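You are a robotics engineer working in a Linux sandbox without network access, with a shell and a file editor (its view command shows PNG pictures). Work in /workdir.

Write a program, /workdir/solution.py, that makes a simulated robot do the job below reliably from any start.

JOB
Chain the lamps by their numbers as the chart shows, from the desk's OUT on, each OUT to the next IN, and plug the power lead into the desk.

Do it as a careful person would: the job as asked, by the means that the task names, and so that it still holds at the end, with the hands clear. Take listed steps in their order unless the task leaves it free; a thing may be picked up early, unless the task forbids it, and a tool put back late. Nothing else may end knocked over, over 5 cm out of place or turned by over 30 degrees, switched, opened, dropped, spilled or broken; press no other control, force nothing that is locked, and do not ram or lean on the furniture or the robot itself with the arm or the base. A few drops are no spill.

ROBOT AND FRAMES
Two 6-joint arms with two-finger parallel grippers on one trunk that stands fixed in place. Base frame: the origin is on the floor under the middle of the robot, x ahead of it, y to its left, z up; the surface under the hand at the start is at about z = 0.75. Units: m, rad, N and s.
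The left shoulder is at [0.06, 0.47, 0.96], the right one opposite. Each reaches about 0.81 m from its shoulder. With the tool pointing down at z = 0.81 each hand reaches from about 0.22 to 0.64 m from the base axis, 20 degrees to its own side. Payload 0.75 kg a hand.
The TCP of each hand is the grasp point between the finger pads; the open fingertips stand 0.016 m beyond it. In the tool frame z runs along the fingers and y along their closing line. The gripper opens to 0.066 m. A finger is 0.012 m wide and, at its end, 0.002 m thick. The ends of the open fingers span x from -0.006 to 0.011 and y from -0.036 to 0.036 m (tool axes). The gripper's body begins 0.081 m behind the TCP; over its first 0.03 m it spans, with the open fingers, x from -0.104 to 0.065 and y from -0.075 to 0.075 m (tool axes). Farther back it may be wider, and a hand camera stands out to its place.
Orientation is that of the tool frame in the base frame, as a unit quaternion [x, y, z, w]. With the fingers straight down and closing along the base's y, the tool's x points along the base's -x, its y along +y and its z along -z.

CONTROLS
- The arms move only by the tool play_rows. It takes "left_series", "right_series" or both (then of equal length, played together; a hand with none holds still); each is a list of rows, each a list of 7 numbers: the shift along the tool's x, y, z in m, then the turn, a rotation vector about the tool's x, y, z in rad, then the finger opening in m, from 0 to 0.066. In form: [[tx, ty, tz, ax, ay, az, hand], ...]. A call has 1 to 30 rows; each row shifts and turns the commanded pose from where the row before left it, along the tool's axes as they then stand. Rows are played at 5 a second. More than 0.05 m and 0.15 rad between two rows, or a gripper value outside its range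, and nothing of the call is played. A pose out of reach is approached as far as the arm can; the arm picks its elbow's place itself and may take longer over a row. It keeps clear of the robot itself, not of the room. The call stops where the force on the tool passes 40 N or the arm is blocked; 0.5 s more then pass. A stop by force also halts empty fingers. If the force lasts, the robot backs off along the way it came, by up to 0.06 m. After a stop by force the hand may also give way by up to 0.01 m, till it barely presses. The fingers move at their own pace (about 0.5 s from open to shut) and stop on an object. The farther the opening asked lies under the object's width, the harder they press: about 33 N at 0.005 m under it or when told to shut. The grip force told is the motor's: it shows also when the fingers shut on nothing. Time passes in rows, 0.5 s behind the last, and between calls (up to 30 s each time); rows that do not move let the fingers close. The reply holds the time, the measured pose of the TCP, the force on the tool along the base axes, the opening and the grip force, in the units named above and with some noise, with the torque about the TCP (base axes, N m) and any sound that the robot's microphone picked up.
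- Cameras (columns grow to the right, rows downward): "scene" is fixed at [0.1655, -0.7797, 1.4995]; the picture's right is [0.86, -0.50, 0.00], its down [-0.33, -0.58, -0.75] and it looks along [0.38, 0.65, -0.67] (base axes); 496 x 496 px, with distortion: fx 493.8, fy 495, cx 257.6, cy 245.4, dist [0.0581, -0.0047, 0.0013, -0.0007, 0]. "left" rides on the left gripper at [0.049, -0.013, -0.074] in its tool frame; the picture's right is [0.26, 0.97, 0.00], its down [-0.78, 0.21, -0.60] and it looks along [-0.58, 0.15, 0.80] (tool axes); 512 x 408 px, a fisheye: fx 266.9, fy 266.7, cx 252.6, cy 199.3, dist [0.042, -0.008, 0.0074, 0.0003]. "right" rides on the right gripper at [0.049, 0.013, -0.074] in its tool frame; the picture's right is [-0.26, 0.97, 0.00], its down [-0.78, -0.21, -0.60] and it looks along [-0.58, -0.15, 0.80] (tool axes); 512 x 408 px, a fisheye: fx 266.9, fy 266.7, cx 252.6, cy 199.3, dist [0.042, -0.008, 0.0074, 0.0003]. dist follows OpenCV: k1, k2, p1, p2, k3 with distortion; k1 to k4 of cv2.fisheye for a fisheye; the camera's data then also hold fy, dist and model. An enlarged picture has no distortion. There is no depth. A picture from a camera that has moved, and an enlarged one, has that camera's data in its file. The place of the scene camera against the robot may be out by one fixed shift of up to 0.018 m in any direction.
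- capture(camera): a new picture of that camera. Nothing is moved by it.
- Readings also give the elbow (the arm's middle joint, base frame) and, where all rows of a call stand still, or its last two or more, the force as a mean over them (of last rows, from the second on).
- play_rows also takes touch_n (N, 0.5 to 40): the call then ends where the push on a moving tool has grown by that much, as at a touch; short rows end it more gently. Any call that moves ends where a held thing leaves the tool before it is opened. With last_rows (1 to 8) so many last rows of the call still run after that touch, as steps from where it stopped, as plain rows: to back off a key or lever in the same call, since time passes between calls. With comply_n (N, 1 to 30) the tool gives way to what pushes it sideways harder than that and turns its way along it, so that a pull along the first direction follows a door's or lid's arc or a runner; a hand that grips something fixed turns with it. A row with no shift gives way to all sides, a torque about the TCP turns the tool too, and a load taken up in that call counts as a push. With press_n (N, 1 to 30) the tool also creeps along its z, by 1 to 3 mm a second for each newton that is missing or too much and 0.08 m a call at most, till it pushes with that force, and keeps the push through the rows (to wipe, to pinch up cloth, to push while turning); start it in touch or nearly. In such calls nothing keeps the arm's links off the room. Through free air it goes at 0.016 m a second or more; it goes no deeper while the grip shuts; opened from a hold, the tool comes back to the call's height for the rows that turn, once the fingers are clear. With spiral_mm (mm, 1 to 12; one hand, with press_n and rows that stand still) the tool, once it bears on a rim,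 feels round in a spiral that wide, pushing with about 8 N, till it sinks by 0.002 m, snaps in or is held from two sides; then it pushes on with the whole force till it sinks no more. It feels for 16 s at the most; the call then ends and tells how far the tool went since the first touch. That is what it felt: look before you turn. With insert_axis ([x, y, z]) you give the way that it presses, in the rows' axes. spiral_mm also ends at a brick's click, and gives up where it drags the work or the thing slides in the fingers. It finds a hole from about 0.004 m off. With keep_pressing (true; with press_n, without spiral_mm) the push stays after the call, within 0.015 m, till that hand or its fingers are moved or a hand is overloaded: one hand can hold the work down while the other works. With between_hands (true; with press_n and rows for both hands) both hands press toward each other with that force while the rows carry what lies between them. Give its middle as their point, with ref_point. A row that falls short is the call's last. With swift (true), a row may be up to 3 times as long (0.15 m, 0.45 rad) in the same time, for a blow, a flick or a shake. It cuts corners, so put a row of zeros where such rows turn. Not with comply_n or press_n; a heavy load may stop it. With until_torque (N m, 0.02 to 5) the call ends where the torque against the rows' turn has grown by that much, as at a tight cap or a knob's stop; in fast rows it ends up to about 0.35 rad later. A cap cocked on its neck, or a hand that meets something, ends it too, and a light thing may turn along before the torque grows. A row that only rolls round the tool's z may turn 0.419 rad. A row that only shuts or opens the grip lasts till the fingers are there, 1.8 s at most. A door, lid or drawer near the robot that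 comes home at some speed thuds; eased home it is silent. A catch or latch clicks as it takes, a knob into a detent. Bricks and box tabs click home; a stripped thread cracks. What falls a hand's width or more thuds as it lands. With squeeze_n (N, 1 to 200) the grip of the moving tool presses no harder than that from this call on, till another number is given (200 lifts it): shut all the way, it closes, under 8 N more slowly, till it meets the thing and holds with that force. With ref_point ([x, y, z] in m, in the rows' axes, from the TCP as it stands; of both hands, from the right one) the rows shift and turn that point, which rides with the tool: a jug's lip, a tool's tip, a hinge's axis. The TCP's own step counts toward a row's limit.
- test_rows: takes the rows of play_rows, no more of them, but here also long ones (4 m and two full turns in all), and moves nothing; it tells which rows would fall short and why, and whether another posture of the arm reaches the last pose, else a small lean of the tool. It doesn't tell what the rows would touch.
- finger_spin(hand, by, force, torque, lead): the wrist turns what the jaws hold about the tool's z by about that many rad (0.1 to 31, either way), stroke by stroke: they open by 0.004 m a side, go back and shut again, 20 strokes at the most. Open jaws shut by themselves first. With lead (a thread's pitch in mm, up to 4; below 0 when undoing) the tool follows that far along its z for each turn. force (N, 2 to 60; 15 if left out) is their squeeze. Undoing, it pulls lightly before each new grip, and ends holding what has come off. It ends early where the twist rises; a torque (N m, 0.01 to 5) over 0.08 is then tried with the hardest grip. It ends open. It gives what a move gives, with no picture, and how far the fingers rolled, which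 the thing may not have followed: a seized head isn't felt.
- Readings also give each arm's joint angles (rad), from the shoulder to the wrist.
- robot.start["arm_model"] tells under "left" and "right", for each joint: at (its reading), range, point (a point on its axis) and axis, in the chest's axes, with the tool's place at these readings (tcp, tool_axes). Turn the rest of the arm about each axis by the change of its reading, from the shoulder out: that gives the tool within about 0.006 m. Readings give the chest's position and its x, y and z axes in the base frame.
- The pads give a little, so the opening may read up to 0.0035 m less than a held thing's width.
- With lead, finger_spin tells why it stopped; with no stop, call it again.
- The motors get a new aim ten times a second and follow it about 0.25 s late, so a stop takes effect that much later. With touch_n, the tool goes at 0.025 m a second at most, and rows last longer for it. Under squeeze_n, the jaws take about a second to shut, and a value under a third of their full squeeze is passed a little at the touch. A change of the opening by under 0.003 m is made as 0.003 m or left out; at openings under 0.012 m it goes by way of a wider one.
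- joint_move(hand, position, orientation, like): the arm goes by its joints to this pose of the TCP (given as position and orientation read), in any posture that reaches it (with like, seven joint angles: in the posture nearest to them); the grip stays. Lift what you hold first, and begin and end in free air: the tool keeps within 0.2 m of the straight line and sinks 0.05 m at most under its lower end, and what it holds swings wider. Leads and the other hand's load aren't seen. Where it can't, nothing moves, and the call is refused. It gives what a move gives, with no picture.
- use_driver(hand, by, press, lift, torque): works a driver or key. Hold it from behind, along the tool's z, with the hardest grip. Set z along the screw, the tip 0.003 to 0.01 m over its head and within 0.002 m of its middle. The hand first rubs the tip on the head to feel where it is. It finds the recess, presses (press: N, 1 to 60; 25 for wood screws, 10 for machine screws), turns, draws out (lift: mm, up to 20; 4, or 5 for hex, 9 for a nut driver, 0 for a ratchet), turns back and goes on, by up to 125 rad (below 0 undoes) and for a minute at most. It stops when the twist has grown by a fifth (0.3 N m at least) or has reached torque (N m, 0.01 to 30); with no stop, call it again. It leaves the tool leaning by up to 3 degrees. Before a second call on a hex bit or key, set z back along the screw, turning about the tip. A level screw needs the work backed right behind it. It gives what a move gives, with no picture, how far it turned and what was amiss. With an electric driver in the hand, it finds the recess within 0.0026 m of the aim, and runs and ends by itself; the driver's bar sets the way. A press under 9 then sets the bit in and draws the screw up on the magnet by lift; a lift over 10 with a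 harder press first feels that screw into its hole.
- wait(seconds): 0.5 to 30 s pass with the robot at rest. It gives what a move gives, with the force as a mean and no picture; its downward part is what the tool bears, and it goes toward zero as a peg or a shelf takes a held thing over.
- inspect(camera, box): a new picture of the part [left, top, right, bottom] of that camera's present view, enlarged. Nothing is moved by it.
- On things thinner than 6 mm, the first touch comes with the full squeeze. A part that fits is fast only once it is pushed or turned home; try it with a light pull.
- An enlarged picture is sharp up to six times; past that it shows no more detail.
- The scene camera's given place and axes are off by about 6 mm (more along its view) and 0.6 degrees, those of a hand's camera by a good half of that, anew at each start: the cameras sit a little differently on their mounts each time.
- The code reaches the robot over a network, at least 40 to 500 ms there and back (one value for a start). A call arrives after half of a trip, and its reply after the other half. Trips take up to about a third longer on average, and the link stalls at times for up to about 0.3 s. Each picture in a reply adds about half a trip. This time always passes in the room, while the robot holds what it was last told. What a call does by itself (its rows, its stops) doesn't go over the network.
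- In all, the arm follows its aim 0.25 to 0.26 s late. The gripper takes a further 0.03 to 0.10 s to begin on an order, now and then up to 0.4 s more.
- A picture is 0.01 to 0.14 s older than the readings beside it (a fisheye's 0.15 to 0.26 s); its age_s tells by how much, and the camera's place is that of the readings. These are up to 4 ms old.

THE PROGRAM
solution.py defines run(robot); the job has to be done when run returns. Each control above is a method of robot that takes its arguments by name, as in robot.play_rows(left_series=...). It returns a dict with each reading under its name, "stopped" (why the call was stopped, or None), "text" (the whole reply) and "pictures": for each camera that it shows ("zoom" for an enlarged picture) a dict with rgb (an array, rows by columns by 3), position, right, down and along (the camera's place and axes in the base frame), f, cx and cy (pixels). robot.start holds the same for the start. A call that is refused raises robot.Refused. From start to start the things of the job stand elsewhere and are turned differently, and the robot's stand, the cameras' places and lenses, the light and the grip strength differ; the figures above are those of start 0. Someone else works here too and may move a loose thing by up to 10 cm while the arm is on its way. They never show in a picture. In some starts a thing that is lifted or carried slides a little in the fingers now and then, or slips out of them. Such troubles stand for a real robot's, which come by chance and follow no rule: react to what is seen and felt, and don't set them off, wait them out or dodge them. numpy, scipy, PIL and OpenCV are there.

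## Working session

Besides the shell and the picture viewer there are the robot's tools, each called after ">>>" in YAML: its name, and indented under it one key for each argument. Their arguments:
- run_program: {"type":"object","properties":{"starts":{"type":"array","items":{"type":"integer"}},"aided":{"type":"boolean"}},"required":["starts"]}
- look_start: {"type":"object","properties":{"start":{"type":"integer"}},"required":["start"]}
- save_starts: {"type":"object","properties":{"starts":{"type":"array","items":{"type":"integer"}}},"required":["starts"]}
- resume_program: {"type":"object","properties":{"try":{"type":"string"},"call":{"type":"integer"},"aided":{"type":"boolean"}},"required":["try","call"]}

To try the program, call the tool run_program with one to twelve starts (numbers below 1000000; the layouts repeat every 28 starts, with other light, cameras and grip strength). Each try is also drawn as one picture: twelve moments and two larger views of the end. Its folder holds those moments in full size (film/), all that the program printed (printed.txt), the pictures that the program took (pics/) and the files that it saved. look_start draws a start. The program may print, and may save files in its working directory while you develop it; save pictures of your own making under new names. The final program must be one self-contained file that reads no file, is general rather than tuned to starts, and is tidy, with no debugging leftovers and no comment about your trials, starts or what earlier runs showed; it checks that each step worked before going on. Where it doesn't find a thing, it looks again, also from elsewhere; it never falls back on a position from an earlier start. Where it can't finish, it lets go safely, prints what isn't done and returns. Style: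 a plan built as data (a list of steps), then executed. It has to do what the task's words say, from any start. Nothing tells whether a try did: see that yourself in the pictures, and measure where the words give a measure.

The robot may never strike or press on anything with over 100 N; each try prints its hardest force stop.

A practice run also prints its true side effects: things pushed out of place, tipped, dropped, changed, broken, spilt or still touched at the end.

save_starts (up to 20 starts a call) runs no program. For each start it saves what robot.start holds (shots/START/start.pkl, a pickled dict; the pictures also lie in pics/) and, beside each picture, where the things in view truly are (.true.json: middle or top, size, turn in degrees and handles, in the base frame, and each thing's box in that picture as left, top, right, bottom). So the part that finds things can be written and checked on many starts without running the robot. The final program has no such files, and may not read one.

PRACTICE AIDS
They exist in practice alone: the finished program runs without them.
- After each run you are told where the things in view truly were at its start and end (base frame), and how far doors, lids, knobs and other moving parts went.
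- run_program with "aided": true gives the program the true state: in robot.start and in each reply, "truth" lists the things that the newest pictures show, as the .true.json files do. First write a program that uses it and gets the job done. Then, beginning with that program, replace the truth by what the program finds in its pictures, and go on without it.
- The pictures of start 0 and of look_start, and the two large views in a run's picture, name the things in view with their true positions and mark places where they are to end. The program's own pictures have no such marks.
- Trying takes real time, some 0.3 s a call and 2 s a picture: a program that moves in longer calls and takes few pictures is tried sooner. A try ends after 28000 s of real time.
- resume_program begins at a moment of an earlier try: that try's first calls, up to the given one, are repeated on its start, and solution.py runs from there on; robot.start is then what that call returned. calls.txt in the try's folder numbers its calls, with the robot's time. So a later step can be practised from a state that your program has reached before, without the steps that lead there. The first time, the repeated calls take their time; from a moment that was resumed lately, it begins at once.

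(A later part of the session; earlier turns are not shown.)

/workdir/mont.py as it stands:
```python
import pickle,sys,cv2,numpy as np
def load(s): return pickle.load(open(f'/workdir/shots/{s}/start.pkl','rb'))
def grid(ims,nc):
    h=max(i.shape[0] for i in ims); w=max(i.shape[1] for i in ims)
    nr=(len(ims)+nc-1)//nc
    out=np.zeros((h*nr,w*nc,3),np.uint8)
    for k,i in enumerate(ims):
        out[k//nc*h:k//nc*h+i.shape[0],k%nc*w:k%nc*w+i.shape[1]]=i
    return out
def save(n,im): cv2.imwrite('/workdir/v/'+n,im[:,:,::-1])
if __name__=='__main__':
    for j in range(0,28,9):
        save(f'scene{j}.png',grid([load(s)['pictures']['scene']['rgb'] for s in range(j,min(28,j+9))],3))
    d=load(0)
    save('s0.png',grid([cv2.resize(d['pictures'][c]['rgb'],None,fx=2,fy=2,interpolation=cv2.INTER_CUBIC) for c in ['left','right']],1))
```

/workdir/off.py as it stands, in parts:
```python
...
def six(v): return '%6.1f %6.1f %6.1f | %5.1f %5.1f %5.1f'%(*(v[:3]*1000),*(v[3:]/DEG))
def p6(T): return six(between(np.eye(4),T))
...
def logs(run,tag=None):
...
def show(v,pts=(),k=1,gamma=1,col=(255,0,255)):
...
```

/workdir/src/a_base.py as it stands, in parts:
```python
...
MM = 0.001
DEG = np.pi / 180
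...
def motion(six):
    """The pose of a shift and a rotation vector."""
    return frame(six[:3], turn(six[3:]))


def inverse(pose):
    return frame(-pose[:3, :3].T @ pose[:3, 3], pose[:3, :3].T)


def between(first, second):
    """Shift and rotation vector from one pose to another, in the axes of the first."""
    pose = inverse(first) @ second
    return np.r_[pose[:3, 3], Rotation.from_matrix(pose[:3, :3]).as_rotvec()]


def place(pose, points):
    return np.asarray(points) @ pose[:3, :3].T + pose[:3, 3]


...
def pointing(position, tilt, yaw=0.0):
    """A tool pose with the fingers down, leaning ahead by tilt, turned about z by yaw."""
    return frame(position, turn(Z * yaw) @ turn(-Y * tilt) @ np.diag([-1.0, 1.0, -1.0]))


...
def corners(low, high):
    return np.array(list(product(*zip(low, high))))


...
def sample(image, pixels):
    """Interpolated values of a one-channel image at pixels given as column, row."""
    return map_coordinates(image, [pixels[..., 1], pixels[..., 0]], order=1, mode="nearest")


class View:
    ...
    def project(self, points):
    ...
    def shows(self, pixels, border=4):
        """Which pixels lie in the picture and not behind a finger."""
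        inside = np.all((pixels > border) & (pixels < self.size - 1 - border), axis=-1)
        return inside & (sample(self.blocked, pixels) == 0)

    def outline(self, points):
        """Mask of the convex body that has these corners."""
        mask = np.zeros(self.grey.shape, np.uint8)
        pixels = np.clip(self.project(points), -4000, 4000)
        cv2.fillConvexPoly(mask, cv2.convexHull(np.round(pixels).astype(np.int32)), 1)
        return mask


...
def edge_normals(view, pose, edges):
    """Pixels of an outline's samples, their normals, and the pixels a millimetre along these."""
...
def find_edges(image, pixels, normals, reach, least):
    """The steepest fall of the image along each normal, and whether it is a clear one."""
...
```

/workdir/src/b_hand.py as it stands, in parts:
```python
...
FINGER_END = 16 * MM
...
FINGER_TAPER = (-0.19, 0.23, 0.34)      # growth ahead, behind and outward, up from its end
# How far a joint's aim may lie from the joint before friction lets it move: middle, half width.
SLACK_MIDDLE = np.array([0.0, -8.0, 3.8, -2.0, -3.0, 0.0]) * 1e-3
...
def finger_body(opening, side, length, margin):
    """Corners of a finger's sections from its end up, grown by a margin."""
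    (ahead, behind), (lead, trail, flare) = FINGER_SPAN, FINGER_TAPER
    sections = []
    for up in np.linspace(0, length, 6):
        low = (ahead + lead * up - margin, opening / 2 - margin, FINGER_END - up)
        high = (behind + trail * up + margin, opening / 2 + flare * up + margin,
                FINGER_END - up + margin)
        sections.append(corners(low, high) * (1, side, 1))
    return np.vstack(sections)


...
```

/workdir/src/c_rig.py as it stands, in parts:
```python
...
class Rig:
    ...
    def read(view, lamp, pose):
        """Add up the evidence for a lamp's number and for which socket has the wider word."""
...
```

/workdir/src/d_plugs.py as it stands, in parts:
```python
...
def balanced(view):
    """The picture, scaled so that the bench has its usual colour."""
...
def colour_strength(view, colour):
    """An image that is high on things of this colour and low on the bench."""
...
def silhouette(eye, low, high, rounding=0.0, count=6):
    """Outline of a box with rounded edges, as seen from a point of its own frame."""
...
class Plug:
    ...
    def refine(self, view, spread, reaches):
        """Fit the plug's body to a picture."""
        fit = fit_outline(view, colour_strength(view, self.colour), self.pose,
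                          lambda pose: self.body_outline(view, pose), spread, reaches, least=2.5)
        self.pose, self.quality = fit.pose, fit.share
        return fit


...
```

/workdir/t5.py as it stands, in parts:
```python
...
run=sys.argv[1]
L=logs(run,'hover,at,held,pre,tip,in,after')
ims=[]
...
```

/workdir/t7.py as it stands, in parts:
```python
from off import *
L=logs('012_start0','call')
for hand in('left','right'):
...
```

>>> run_program:
  starts: [0]

```text
start 0: the program ran to its end; ended at 100 s after 80 calls; force stops 0; side effects: none; picture: runs/013_start0/film.png
truly, at the start (base frame, m): yellow lead middle [0.295, 0.181, 0.753]; yellow plug middle [0.401, 0.199, 0.757], turned -96.0 degrees; yellow plug middle [0.395, 0.143, 0.757], turned -96.0 degrees; red lead middle [0.35, -0.025, 0.753]; red plug middle [0.457, -0.016, 0.757], turned -101.0 degrees; red plug middle [0.447, -0.071, 0.757], turned -101.0 degrees; white lead middle [0.276, -0.152, 0.753]; white plug middle [0.375, -0.113, 0.757], turned -83.0 degrees; white plug middle [0.382, -0.168, 0.757], turned -83.0 degrees; blue lead middle [0.244, -0.232, 0.753]; blue plug middle [0.351, -0.24, 0.757], turned -110.0 degrees; blue plug middle [0.332, -0.293, 0.757], turned -110.0 degrees; orange lead middle [0.303, -0.431, 0.753]; orange plug middle [0.399, -0.384, 0.757], turned -79.0 degrees; orange plug middle [0.41, -0.439, 0.757], turned -79.0 degrees; power lead middle [0.402, 0.298, 0.755]
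truly, at the end (base frame, m): yellow lead middle [0.295, 0.181, 0.753]; yellow plug middle [0.401, 0.199, 0.757], turned -96.0 degrees; yellow plug middle [0.395, 0.143, 0.757], turned -96.0 degrees; red lead middle [0.35, -0.025, 0.753]; red plug middle [0.457, -0.016, 0.757], turned -101.0 degrees; red plug middle [0.447, -0.071, 0.757], turned -101.0 degrees; white lead middle [0.276, -0.152, 0.753]; white plug middle [0.375, -0.113, 0.757], turned -83.0 degrees; white plug middle [0.382, -0.168, 0.757], turned -83.0 degrees; blue lead middle [0.244, -0.232, 0.753]; blue plug middle [0.351, -0.24, 0.757], turned -110.0 degrees; blue plug middle [0.332, -0.293, 0.757], turned -110.0 degrees; orange lead middle [0.303, -0.431, 0.753]; orange plug middle [0.399, -0.384, 0.757], turned -79.0 degrees; orange plug middle [0.41, -0.439, 0.757], turned -79.0 degrees; power lead middle [0.402, 0.298, 0.755]
  0.3] [-5.4 10.7 -6.3 -3.3 -3.7 -3.3]
    8.0 [-0.6 -0.9  1.2] [ 0.   -0.25  0.  ] [-4.9  6.7  2. ] [-4.3 12.4 -8.2 -3.3 -3.  -2.5]
   10.0 [-1.  -1.4  1.3] [ 0.   -0.25  0.  ] [-5.3  7.   1.6] [-5.7 12.2 -7.5 -3.5 -4.1 -3.3]
   12.0 [-2.3 -1.4  1.5] [-0.   -0.14  0.  ] [-4.6  5.9  0.5] [ -7.4  14.6 -10.2  -6.   -5.   -3. ]
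   14.0 [-1.9 -0.4  1.2] [-0.   -0.14  0.  ] [-5.1  6.9  1. ] [ -5.2  15.3 -13.   -4.7  -2.4  -2.9]
   16.0 [-2.3 -0.9  0.6] [ 0.   -0.14  0.  ] [-5.   6.   2.3] [ -6.6  13.8 -12.7  -3.5  -2.1  -5.6]
   18.0 [-1.8 -0.7  0.9] [ 0.   -0.14  0.  ] [-4.7  6.9  0.6] [ -5.4  14.  -11.9  -4.5  -2.3  -3.3]
   20.0 [-2.2 -1.1  0.2] [ 0.   -0.14  0.  ] [-5.   7.   0.6] [ -6.6  12.5 -12.   -3.   -1.6  -6.3]
step 4 rows 1
    4.0 [-0.8 -1.1 -0.1] [-0.08 -0.   -0.14] [-4.9  6.5  1.5] [ -4.6  13.5 -10.2  -6.4   0.1   2.7]
    8.0 [-0.1 -1.2  0. ] [-0.08 -0.   -0.14] [-4.7  6.8  1.7] [-3.4 12.4 -7.8 -7.6 -0.3  5.2]
   12.0 [-0.5 -1.5 -0.3] [-0.08 -0.   -0.14] [-4.5  6.4  0.7] [-4.5 11.8 -8.2 -6.8 -0.2  3.2]
   16.0 [-0.1 -1.2 -0.6] [ 0.    0.14 -0.  ] [-4.7  6.5  1.3] [ -3.2  10.   -5.1 -11.   -3.4   6.6]
   20.0 [-1.1 -2.3  0. ] [-0.11  0.   -0.03] [-5.3  6.6  1.1] [-6.7 11.7 -6.8 -7.2 -2.8  0.1]
   24.0 [-0.6 -1.5 -0.6] [-0.03  0.    0.11] [-5.5  6.1  1. ] [-5.4 10.3 -6.8 -5.5 -3.4 -2. ]
   28.0 [-0.1 -1.4  0.7] [-0.11  0.   -0.03] [-5.3  7.2  1.4] [-3.6 13.2 -6.9 -8.8 -2.5  4.6]
step 4 rows 4
    4.0 [-0.2 -0.5  0.9] [ 0.14 -0.11 -0.08] [-5.5  6.7  1.7] [ -8.4  13.  -11.    2.   -3.1 -11. ]
    8.0 [ 1.4 -0.7  0.7] [ 0.22 -0.22  0.06] [-5.4  6.2  1.5] [ -7.    8.9  -5.1   4.2  -5.8 -12.2]
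   12.0 [ 1.2  0.3 -0.7] [ 0.39 -0.11 -0.13] [-6.   6.2  1.9] [-5.5  7.9 -8.5  4.7 -2.9 -8.7]
   16.0 [0.8 0.6 0.3] [ 0.25  0.   -0.05] [-5.5  6.   1. ] [ -4.7  11.6 -10.4  -0.3  -2.8  -5.9]
   20.0 [0.8 0.4 0.8] [ 0.14  0.   -0.08] [-4.4  5.7  0.9] [ -4.4  13.1 -11.   -1.6  -1.4  -4.8]
   24.0 [2.2 1.  0.4] [ 0.14 -0.   -0.08] [-4.6  6.8  1.4] [-1.  11.2 -9.2 -2.   0.3 -1.6]
   28.0 [ 2.2 -0.7  0.7] [ 0.17 -0.   -0.19] [-6.2  6.6  1.4] [-3.3  8.6 -3.2 -4.4 -3.   1.6]
step 8 rows 1
    8.0 [-0.5  0.3  1. ] [-0.11 -0.   -0.03] [-6.   7.1  0.2] [  1.5  15.1 -14.4  -8.9   3.7   5.1]
   16.0 [-1.2 -0.2  1.4] [ 0.03 -0.14 -0.11] [-4.7  6.   1.2] [ -1.5  15.7 -15.   -4.2   1.2   1.2]
   24.0 [ 0.3 -0.3  2.4] [ 0.03 -0.14 -0.11] [-4.7  7.4  0.9] [ 1.1 15.  -9.8 -8.2 -1.3  8.3]
   32.0 [-0.6 -1.3  2.6] [ 0.03 -0.14 -0.11] [-5.2  5.6  0.5] [-1.8 14.9 -9.  -8.2 -3.3  6. ]
```

```bash
cd /workdir && cat runs/013_start0/printed.txt | cut -c1-170
```

```text
step 0.5 rows 1
    0.5 [ 0.2 -0.1  0.1] [ 0. -0.  0.] [-4.3  5.7  1.3] [-2.1  8.7 -6.3 -8.7 -3.1  3.5]
    1.0 [ 1. -0.  0.] [-0.11 -0.   -0.03] [-4.7  6.6  1.8] [ 0.   8.3 -5.9 -9.4 -0.1  5.4]
    1.5 [ 0.7 -0.2  0.1] [-0.11 -0.14 -0.03] [-4.8  5.5  1.2] [-1.6  8.7 -7.2 -4.5  0.2 -0.2]
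    2.0 [ 0.8 -0.1  0.2] [-0.11 -0.   -0.03] [-4.9  6.5  2.2] [-0.5  8.8 -6.  -9.7 -0.7  5.3]
    2.5 [ 0.6 -0.1  0.2] [-0.11 -0.14 -0.03] [-3.1  4.8  2.1] [-1.6  9.2 -7.8 -4.5  0.2 -0.3]
    3.0 [ 0.2 -0.2  0.3] [-0.22 -0.14 -0.06] [-3.2  3.2  2.2] [ -1.9  10.6 -10.   -4.3   2.6  -1.6]
    3.5 [ 0.1 -0.6  0.5] [-0.19 -0.   -0.17] [-4.2  5.7  1.9] [ -1.7  10.5  -7.8 -10.    1.2   5.8]
    4.0 [ 0.1 -0.9  0.9] [-0.22 -0.14 -0.06] [-4.5  5.9  0.7] [-3.1 10.6 -7.5 -6.2 -0.  -0.1]
    4.5 [ 0.6 -0.2  1.2] [-0.25 -0.14  0.05] [-4.4  4.9  2. ] [-1.3 11.7 -8.1 -6.6  0.   0. ]
    5.0 [ 0.3 -0.3  1.2] [-0.22 -0.14 -0.06] [-4.9  4.7  1.5] [-1.9 12.1 -9.  -6.4  0.6  1.1]
    5.5 [-0.1 -0.3  1.3] [-0.22 -0.14 -0.06] [-3.7  4.7  1.8] [ -2.6  13.  -10.1  -6.1   0.5   0.1]
    6.0 [ 0.2 -0.9  1.2] [-0.19 -0.14 -0.17] [-5.   5.6  1.2] [-2.7 11.3 -7.5 -7.   0.1  3. ]
    6.5 [ 0.6 -0.2  0.6] [-0.25 -0.14  0.05] [-4.5  5.4  2.1] [-1.3 10.4 -8.4 -5.4  1.2 -1.5]
    7.0 [ 0.3 -0.3  0.7] [-0.22 -0.14 -0.06] [-4.1  4.3  1.4] [-1.8 11.1 -9.3 -5.4  1.6 -0.2]
    7.5 [ 0.7 -1.1  0.9] [-0.19 -0.14 -0.17] [-5.3  6.3  1.4] [-2.1  9.5 -5.5 -7.2  0.3  3.9]
    8.0 [ 0.4 -1.4  1. ] [-0.3  -0.14 -0.2 ] [-5.3  7.   2.6] [-2.5 10.3 -6.6 -7.5  2.2  3.1]
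    8.5 [ 0.7 -1.1  0.8] [-0.3  -0.14 -0.2 ] [-5.   6.1  0.2] [-1.5 10.  -6.9 -7.2  3.1  3.5]
    9.0 [ 0.4 -1.4  0.9] [-0.33 -0.14 -0.09] [-4.4  6.   1.9] [-2.7  9.9 -6.3 -7.2  1.7  0.8]
    9.5 [ 0.2 -1.7  1.1] [-0.44 -0.14 -0.12] [-5.   6.6  1.2] [-2.9 10.8 -7.1 -7.8  3.4  0.6]
   10.0 [-0.2 -1.8  1.1] [-0.44 -0.14 -0.12] [-4.3  5.8  1.5] [-3.7 11.3 -7.9 -7.4  3.3 -0.7]
   10.5 [-0.3 -1.5  0.2] [-0.19 -0.   -0.17] [-4.7  5.3  1.4] [-3.7  8.7 -5.9 -9.9  0.   4.1]
   11.0 [-0.4 -0.8  0.3] [-0.22 -0.   -0.06] [-3.9  4.4  2. ] [-3.  10.2 -8.4 -9.1  0.6  1.8]
   11.5 [-0.3 -0.7  0.4] [-0.25 -0.    0.05] [-4.5  4.7  2.2] [-2.8 10.3 -8.1 -9.3 -0.1  0.3]
   12.0 [-0.8 -0.9  0.3] [-0.22 -0.   -0.06] [-5.5  5.9  1.3] [-3.9 10.7 -9.3 -8.7  0.4  0.5]
step 1 rows 1
    1.0 [-0.2 -1.1  0.7] [-0.08 -0.   -0.14] [-4.7  5.8  2.1] [-3.8 12.5 -9.5 -5.5 -2.1 -0.8]
    2.0 [-1.1 -1.3  0.8] [-0.05 -0.   -0.25] [-4.4  5.9  1.7] [ -5.5  13.9 -11.7  -4.8  -1.9  -1.3]
    3.0 [-1.  -0.2  0.5] [ 0.03 -0.   -0.11] [-5.3  6.   2. ] [ -4.5  14.3 -13.8  -2.9  -2.4  -3.9]
    4.0 [-0.1 -1.   1.4] [-0.05 -0.   -0.25] [-4.8  6.3  2. ] [-3.2 14.2 -9.7 -6.9 -2.5  3.3]
    5.0 [-0.2 -1.6  0.4] [-0.05 -0.   -0.25] [-5.8  5.8  2.6] [-4.3 11.1 -8.3 -5.4 -1.7  0.6]
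    6.0 [-0.4 -1.1  0.4] [-0.05 -0.   -0.25] [-3.2  4.5  1. ] [ -3.9  12.4 -10.7  -4.5  -0.7  -0.2]
    7.0 [-0.4 -1.4  1.4] [-0.16 -0.   -0.28] [-4.9  6.5  0.7] [ -3.8  14.6 -10.6  -7.   -0.5   2.2]
    8.0 [ 0.3 -1.4  1.2] [-0.16 -0.   -0.28] [-5.2  5.8  1.2] [-2.5 13.1 -8.7 -7.5 -0.2  3.9]
    9.0 [ 0.8 -1.5  1.6] [-0.16 -0.   -0.28] [-4.1  6.3  1.5] [-1.7 12.9 -6.7 -9.1 -1.3  6.5]
   10.0 [-0.2 -1.6  0.5] [-0.05 -0.   -0.25] [-5.   7.4  1.8] [-4.2 11.3 -8.4 -5.5 -1.8  0.8]
   11.0 [-0.5 -2.4  0.5] [-0.16 -0.   -0.28] [-4.6  6.8  1.5] [-5.3 10.9 -7.7 -6.1 -0.7 -0.1]
   12.0 [-0.7 -1.8  0.3] [-0.16 -0.   -0.28] [-4.3  4.6  1.5] [ -4.8  12.1 -10.7  -4.7   1.   -1.5]
   13.0 [ 0.4 -0.3  1.2] [-0.08  0.14 -0.14] [-3.4  6.9  1.9] [ -0.6  14.   -9.4 -11.1  -2.4   7. ]
   14.0 [-0.  -1.5  1.6] [-0.27 -0.   -0.31] [-4.4  6.6  1.6] [ -2.5  15.  -10.6  -8.1   1.6   3.8]
step 2 rows 1
    2.0 [-1.  -0.8 -0.2] [-0. -0. -0.] [-4.2  6.2  2. ] [-3.6 10.  -7.8 -8.8 -1.8  1.7]
    4.0 [-0.8 -1.4  1. ] [-0.   -0.14  0.  ] [-5.1  6.3  0.5] [-4.8 11.1 -5.8 -7.2 -4.4  0.6]
    6.0 [-0.7 -1.5  0.9] [ 0.   -0.25  0.  ] [-4.8  7.1  0.3] [-5.4 10.7 -6.3 -3.3 -3.7 -3.3]
    8.0 [-0.6 -0.9  1.2] [ 0.   -0.25  0.  ] [-4.9  6.7  2. ] [-4.3 12.4 -8.2 -3.3 -3.  -2.5]
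   10.0 [-1.  -1.4  1.3] [ 0.   -0.25  0.  ] [-5.3  7.   1.6] [-5.7 12.2 -7.5 -3.5 -4.1 -3.3]
   12.0 [-2.3 -1.4  1.5] [-0.   -0.14  0.  ] [-4.6  5.9  0.5] [ -7.4  14.6 -10.2  -6.   -5.   -3. ]
   14.0 [-1.9 -0.4  1.2] [-0.   -0.14  0.  ] [-5.1  6.9  1. ] [ -5.2  15.3 -13.   -4.7  -2.4  -2.9]
   16.0 [-2.3 -0.9  0.6] [ 0.   -0.14  0.  ] [-5.   6.   2.3] [ -6.6  13.8 -12.7  -3.5  -2.1  -5.6]
   18.0 [-1.8 -0.7  0.9] [ 0.   -0.14  0.  ] [-4.7  6.9  0.6] [ -5.4  14.  -11.9  -4.5  -2.3  -3.3]
   20.0 [-2.2 -1.1  0.2] [ 0.   -0.14  0.  ] [-5.   7.   0.6] [ -6.6  12.5 -12.   -3.   -1.6  -6.3]
step 4 rows 1
    4.0 [-0.8 -1.1 -0.1] [-0.08 -0.   -0.14] [-4.9  6.5  1.5] [ -4.6  13.5 -10.2  -6.4   0.1   2.7]
    8.0 [-0.1 -1.2  0. ] [-0.08 -0.   -0.14] [-4.7  6.8  1.7] [-3.4 12.4 -7.8 -7.6 -0.3  5.2]
   12.0 [-0.5 -1.5 -0.3] [-0.08 -0.   -0.14] [-4.5  6.4  0.7] [-4.5 11.8 -8.2 -6.8 -0.2  3.2]
   16.0 [-0.1 -1.2 -0.6] [ 0.    0.14 -0.  ] [-4.7  6.5  1.3] [ -3.2  10.   -5.1 -11.   -3.4   6.6]
   20.0 [-1.1 -2.3  0. ] [-0.11  0.   -0.03] [-5.3  6.6  1.1] [-6.7 11.7 -6.8 -7.2 -2.8  0.1]
   24.0 [-0.6 -1.5 -0.6] [-0.03  0.    0.11] [-5.5  6.1  1. ] [-5.4 10.3 -6.8 -5.5 -3.4 -2. ]
   28.0 [-0.1 -1.4  0.7] [-0.11  0.   -0.03] [-5.3  7.2  1.4] [-3.6 13.2 -6.9 -8.8 -2.5  4.6]
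step 4 rows 4
    4.0 [-0.2 -0.5  0.9] [ 0.14 -0.11 -0.08] [-5.5  6.7  1.7] [ -8.4  13.  -11.    2.   -3.1 -11. ]
    8.0 [ 1.4 -0.7  0.7] [ 0.22 -0.22  0.06] [-5.4  6.2  1.5] [ -7.    8.9  -5.1   4.2  -5.8 -12.2]
   12.0 [ 1.2  0.3 -0.7] [ 0.39 -0.11 -0.13] [-6.   6.2  1.9] [-5.5  7.9 -8.5  4.7 -2.9 -8.7]
   16.0 [0.8 0.6 0.3] [ 0.25  0.   -0.05] [-5.5  6.   1. ] [ -4.7  11.6 -10.4  -0.3  -2.8  -5.9]
   20.0 [0.8 0.4 0.8] [ 0.14  0.   -0.08] [-4.4  5.7  0.9] [ -4.4  13.1 -11.   -1.6  -1.4  -4.8]
   24.0 [2.2 1.  0.4] [ 0.14 -0.   -0.08] [-4.6  6.8  1.4] [-1.  11.2 -9.2 -2.   0.3 -1.6]
   28.0 [ 2.2 -0.7  0.7] [ 0.17 -0.   -0.19] [-6.2  6.6  1.4] [-3.3  8.6 -3.2 -4.4 -3.   1.6]
step 8 rows 1
    8.0 [-0.5  0.3  1. ] [-0.11 -0.   -0.03] [-6.   7.1  0.2] [  1.5  15.1 -14.4  -8.9   3.7   5.1]
   16.0 [-1.2 -0.2  1.4] [ 0.03 -0.14 -0.11] [-4.7  6.   1.2] [ -1.5  15.7 -15.   -4.2   1.2   1.2]
   24.0 [ 0.3 -0.3  2.4] [ 0.03 -0.14 -0.11] [-4.7  7.4  0.9] [ 1.1 15.  -9.8 -8.2 -1.3  8.3]
   32.0 [-0.6 -1.3  2.6] [ 0.03 -0.14 -0.11] [-5.2  5.6  0.5] [-1.8 14.9 -9.  -8.2 -3.3  6. ]
```

```bash
cd /workdir && python3 - <<'EOF'
s=open('src/b_hand.py').read()
s=s.replace("""        low = (ahead + lead * up - margin, opening / 2 - margin, FINGER_END - up)""","""        low = (ahead + lead * up - margin, opening / 2 + FINGER_SPLAY * up - margin,
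               FINGER_END - up)""")
s=s.replace("""# How far a joint""","""FINGER_SPLAY = 0.075                    # how its inner face draws back, up from its end
# How far a joint""")
open('src/b_hand.py','w').write(s)
s=open('off.py').read()
s+='''
def reblock(v,gap,margin=.7*MM):
    v.blocked=np.zeros(v.grey.shape,np.uint8)
    for side in(1,-1): v.blocked|=v.outline(place(v.tool,finger_body(gap,side,70*MM,margin)))
'''
open('off.py','w').write(s)
EOF
cat > t8.py <<'EOF'
from off import *
from scipy.optimize import least_squares
E=[e for r in('011_start0','012_start0') for e in logs(r,'hover,at,held')]
def outl(eye,d):
    L,r,tl,tw,th,H=d*MM
    b=silhouette(eye,(-L,-8.5*MM,-H/2),(0,8.5*MM,H/2),r,8)
    t=silhouette(eye,(0,-tw/2,-th/2),(tl,tw/2,th/2),0,8)
    return b,t
d0=np.array([32,1.5,12,12,8,15.])
obs=[]
for e in E:
    v=e['view']; reblock(v,.0158 if e['tag']=='held' else .034)
    p=Plug(e['colour'],e['plug']); p.refine(v,np.r_[[3*MM]*3,[3*DEG]*3],(1.5,1,.8))
    eye=place(inverse(p.pose),v.eye); b,t=outl(eye,d0)
    px,n,sc=edge_normals(v,p.pose,b); f,c=find_edges(colour_strength(v,e['colour']),px,n,np.clip(sc*1.2,1.5,40),2.5); ok=c&v.shows(px)
    px2,n2,sc2=edge_normals(v,p.pose,t)
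    hid=v.outline(place(p.pose,corners((-.032,-.009,-.008),(.0005,.009,.008))))
    B=balanced(v); img=400*(B[...,0]-B[...,1])/(B.sum(2)+30)+.3*B[...,0]
    f2,c2=find_edges(img,px2,n2,np.clip(sc2*1.5,1.5,40),2); ok2=c2&v.shows(px2)&(sample(hid,px2)==0)
    if e['tag']=='held': ok2[:]=False
    obs.append((v,p.pose,eye,np.r_[f,f2],np.r_[n,n2],np.r_[ok,ok2],e))
def res(x):
    d=x[:6]; out=[]
    for i,(v,T,eye,f,n,ok,e) in enumerate(obs):
        T2=T@motion(x[6+6*i:12+6*i]*np.r_[[MM]*3,[DEG]*3]); b,t=outl(eye,d)
        out.append((np.sum((f-v.project(place(T2,np.vstack([b,t])[:,:3])))*n,1))[ok])
    return np.r_[np.concatenate(out),(d-d0)*.05]
r=least_squares(res,np.r_[d0,np.zeros(6*len(obs))],loss='soft_l1',f_scale=.5,max_nfev=12)
print(r.x[:6],np.median(abs(r.fun)),np.sqrt(np.diag(np.linalg.inv(r.jac.T@r.jac)))[:6]*.5)
ims=[]
for i,(v,T,eye,f,n,ok,e) in enumerate(obs):
    T2=T@motion(r.x[6+6*i:12+6*i]*np.r_[[MM]*3,[DEG]*3]); print(e['tag'],p6(T2),'  in tool',six(between(inverse(pointing((-18*MM,0,12.5*MM),30*DEG)),inverse(v.tool)@T2)))
    im=show(v,[place(T2,np.vstack(outl(eye,r.x[:6]))[ok,:3])],gamma=.8); ims.append(im)
save('a.png',grid(ims[6:],4))
EOF
python3 t8.py
```

```text
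[31.54  1.76 11.08 11.76  8.23 15.51] 0.26869243856746244 [0.12 0.23 0.22 0.06 0.23 0.13]
hover  400.9  200.0  757.2 |  -0.5  -0.7  -5.8   in tool   15.2    0.0  -28.5 |  -0.0  -1.0  -1.2
at  401.9  200.2  757.5 |   0.4  -0.1  -5.7   in tool    3.7   -1.5    0.7 |   0.4  -0.3  -0.2
held  401.4  199.6  784.5 |  -0.5   1.4  -4.6   in tool    2.6    0.6    0.7 |   0.0   0.7   1.0
hover  437.7  121.8  756.8 |  -1.1  -0.5  -3.8   in tool    7.1    6.4  -39.2 |   0.4   0.9   0.4
at  437.8  121.6  757.9 |  -0.1  -0.8  -3.7   in tool   -5.7    3.3   -8.6 |   1.4   0.7  -0.1
held  443.2  111.1  795.2 |  -2.0  -1.1  -5.5   in tool   -5.0    0.1   -8.9 |   1.2   2.0  -1.2
hover  401.1  200.0  756.9 |   0.3  -0.9  -5.7   in tool   14.5    0.0  -28.6 |   0.5  -1.2  -0.7
at  401.3  200.3  757.4 |   1.0  -0.7  -5.6   in tool    1.1    0.1   -0.3 |   1.5  -0.7   0.0
held  401.6  195.4  786.0 |  -0.9   0.3  -5.5   in tool    0.2    0.4    0.2 |   0.5   0.5   0.4
hover  443.7  118.1  757.2 |   0.6  -1.0  -4.3   in tool   10.9    2.2  -35.0 |   0.4  -0.4   0.7
at  444.4  118.6  757.3 |   1.6  -0.8  -4.0   in tool   -0.3    0.8   -1.6 |   1.5  -0.5   0.3
held  444.1  118.4  785.3 |  -0.2   0.8  -3.9   in tool   -1.5    0.4   -1.1 |  -0.6   1.2   0.4
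hover  459.8  -16.6  756.1 |  -0.6  -0.7 -10.2   in tool   19.9    3.2  -30.3 |  -0.2  -0.9   0.6
at  459.8  -16.6  756.7 |   0.1  -0.4 -10.0   in tool   -1.6   -0.8   -0.4 |  -0.1  -0.1   0.5
held  458.7  -16.9  780.6 |   0.3   0.7 -10.5   in tool   -2.3   -0.3    0.3 |   0.3   1.1   0.1
hover  450.3  -72.8  755.4 |  -3.1  -0.8 -13.1   in tool   17.9   -3.0  -34.0 |  -4.3  -1.0  -1.1
at  450.7  -72.6  756.7 |   0.1  -0.3 -12.5   in tool    0.2   -1.6   -1.8 |  -0.9  -0.2   0.7
held  452.2  -65.0  787.9 |   2.5   0.6 -12.2   in tool   -0.7   -0.1   -1.0 |  -0.2   1.2   0.3
```

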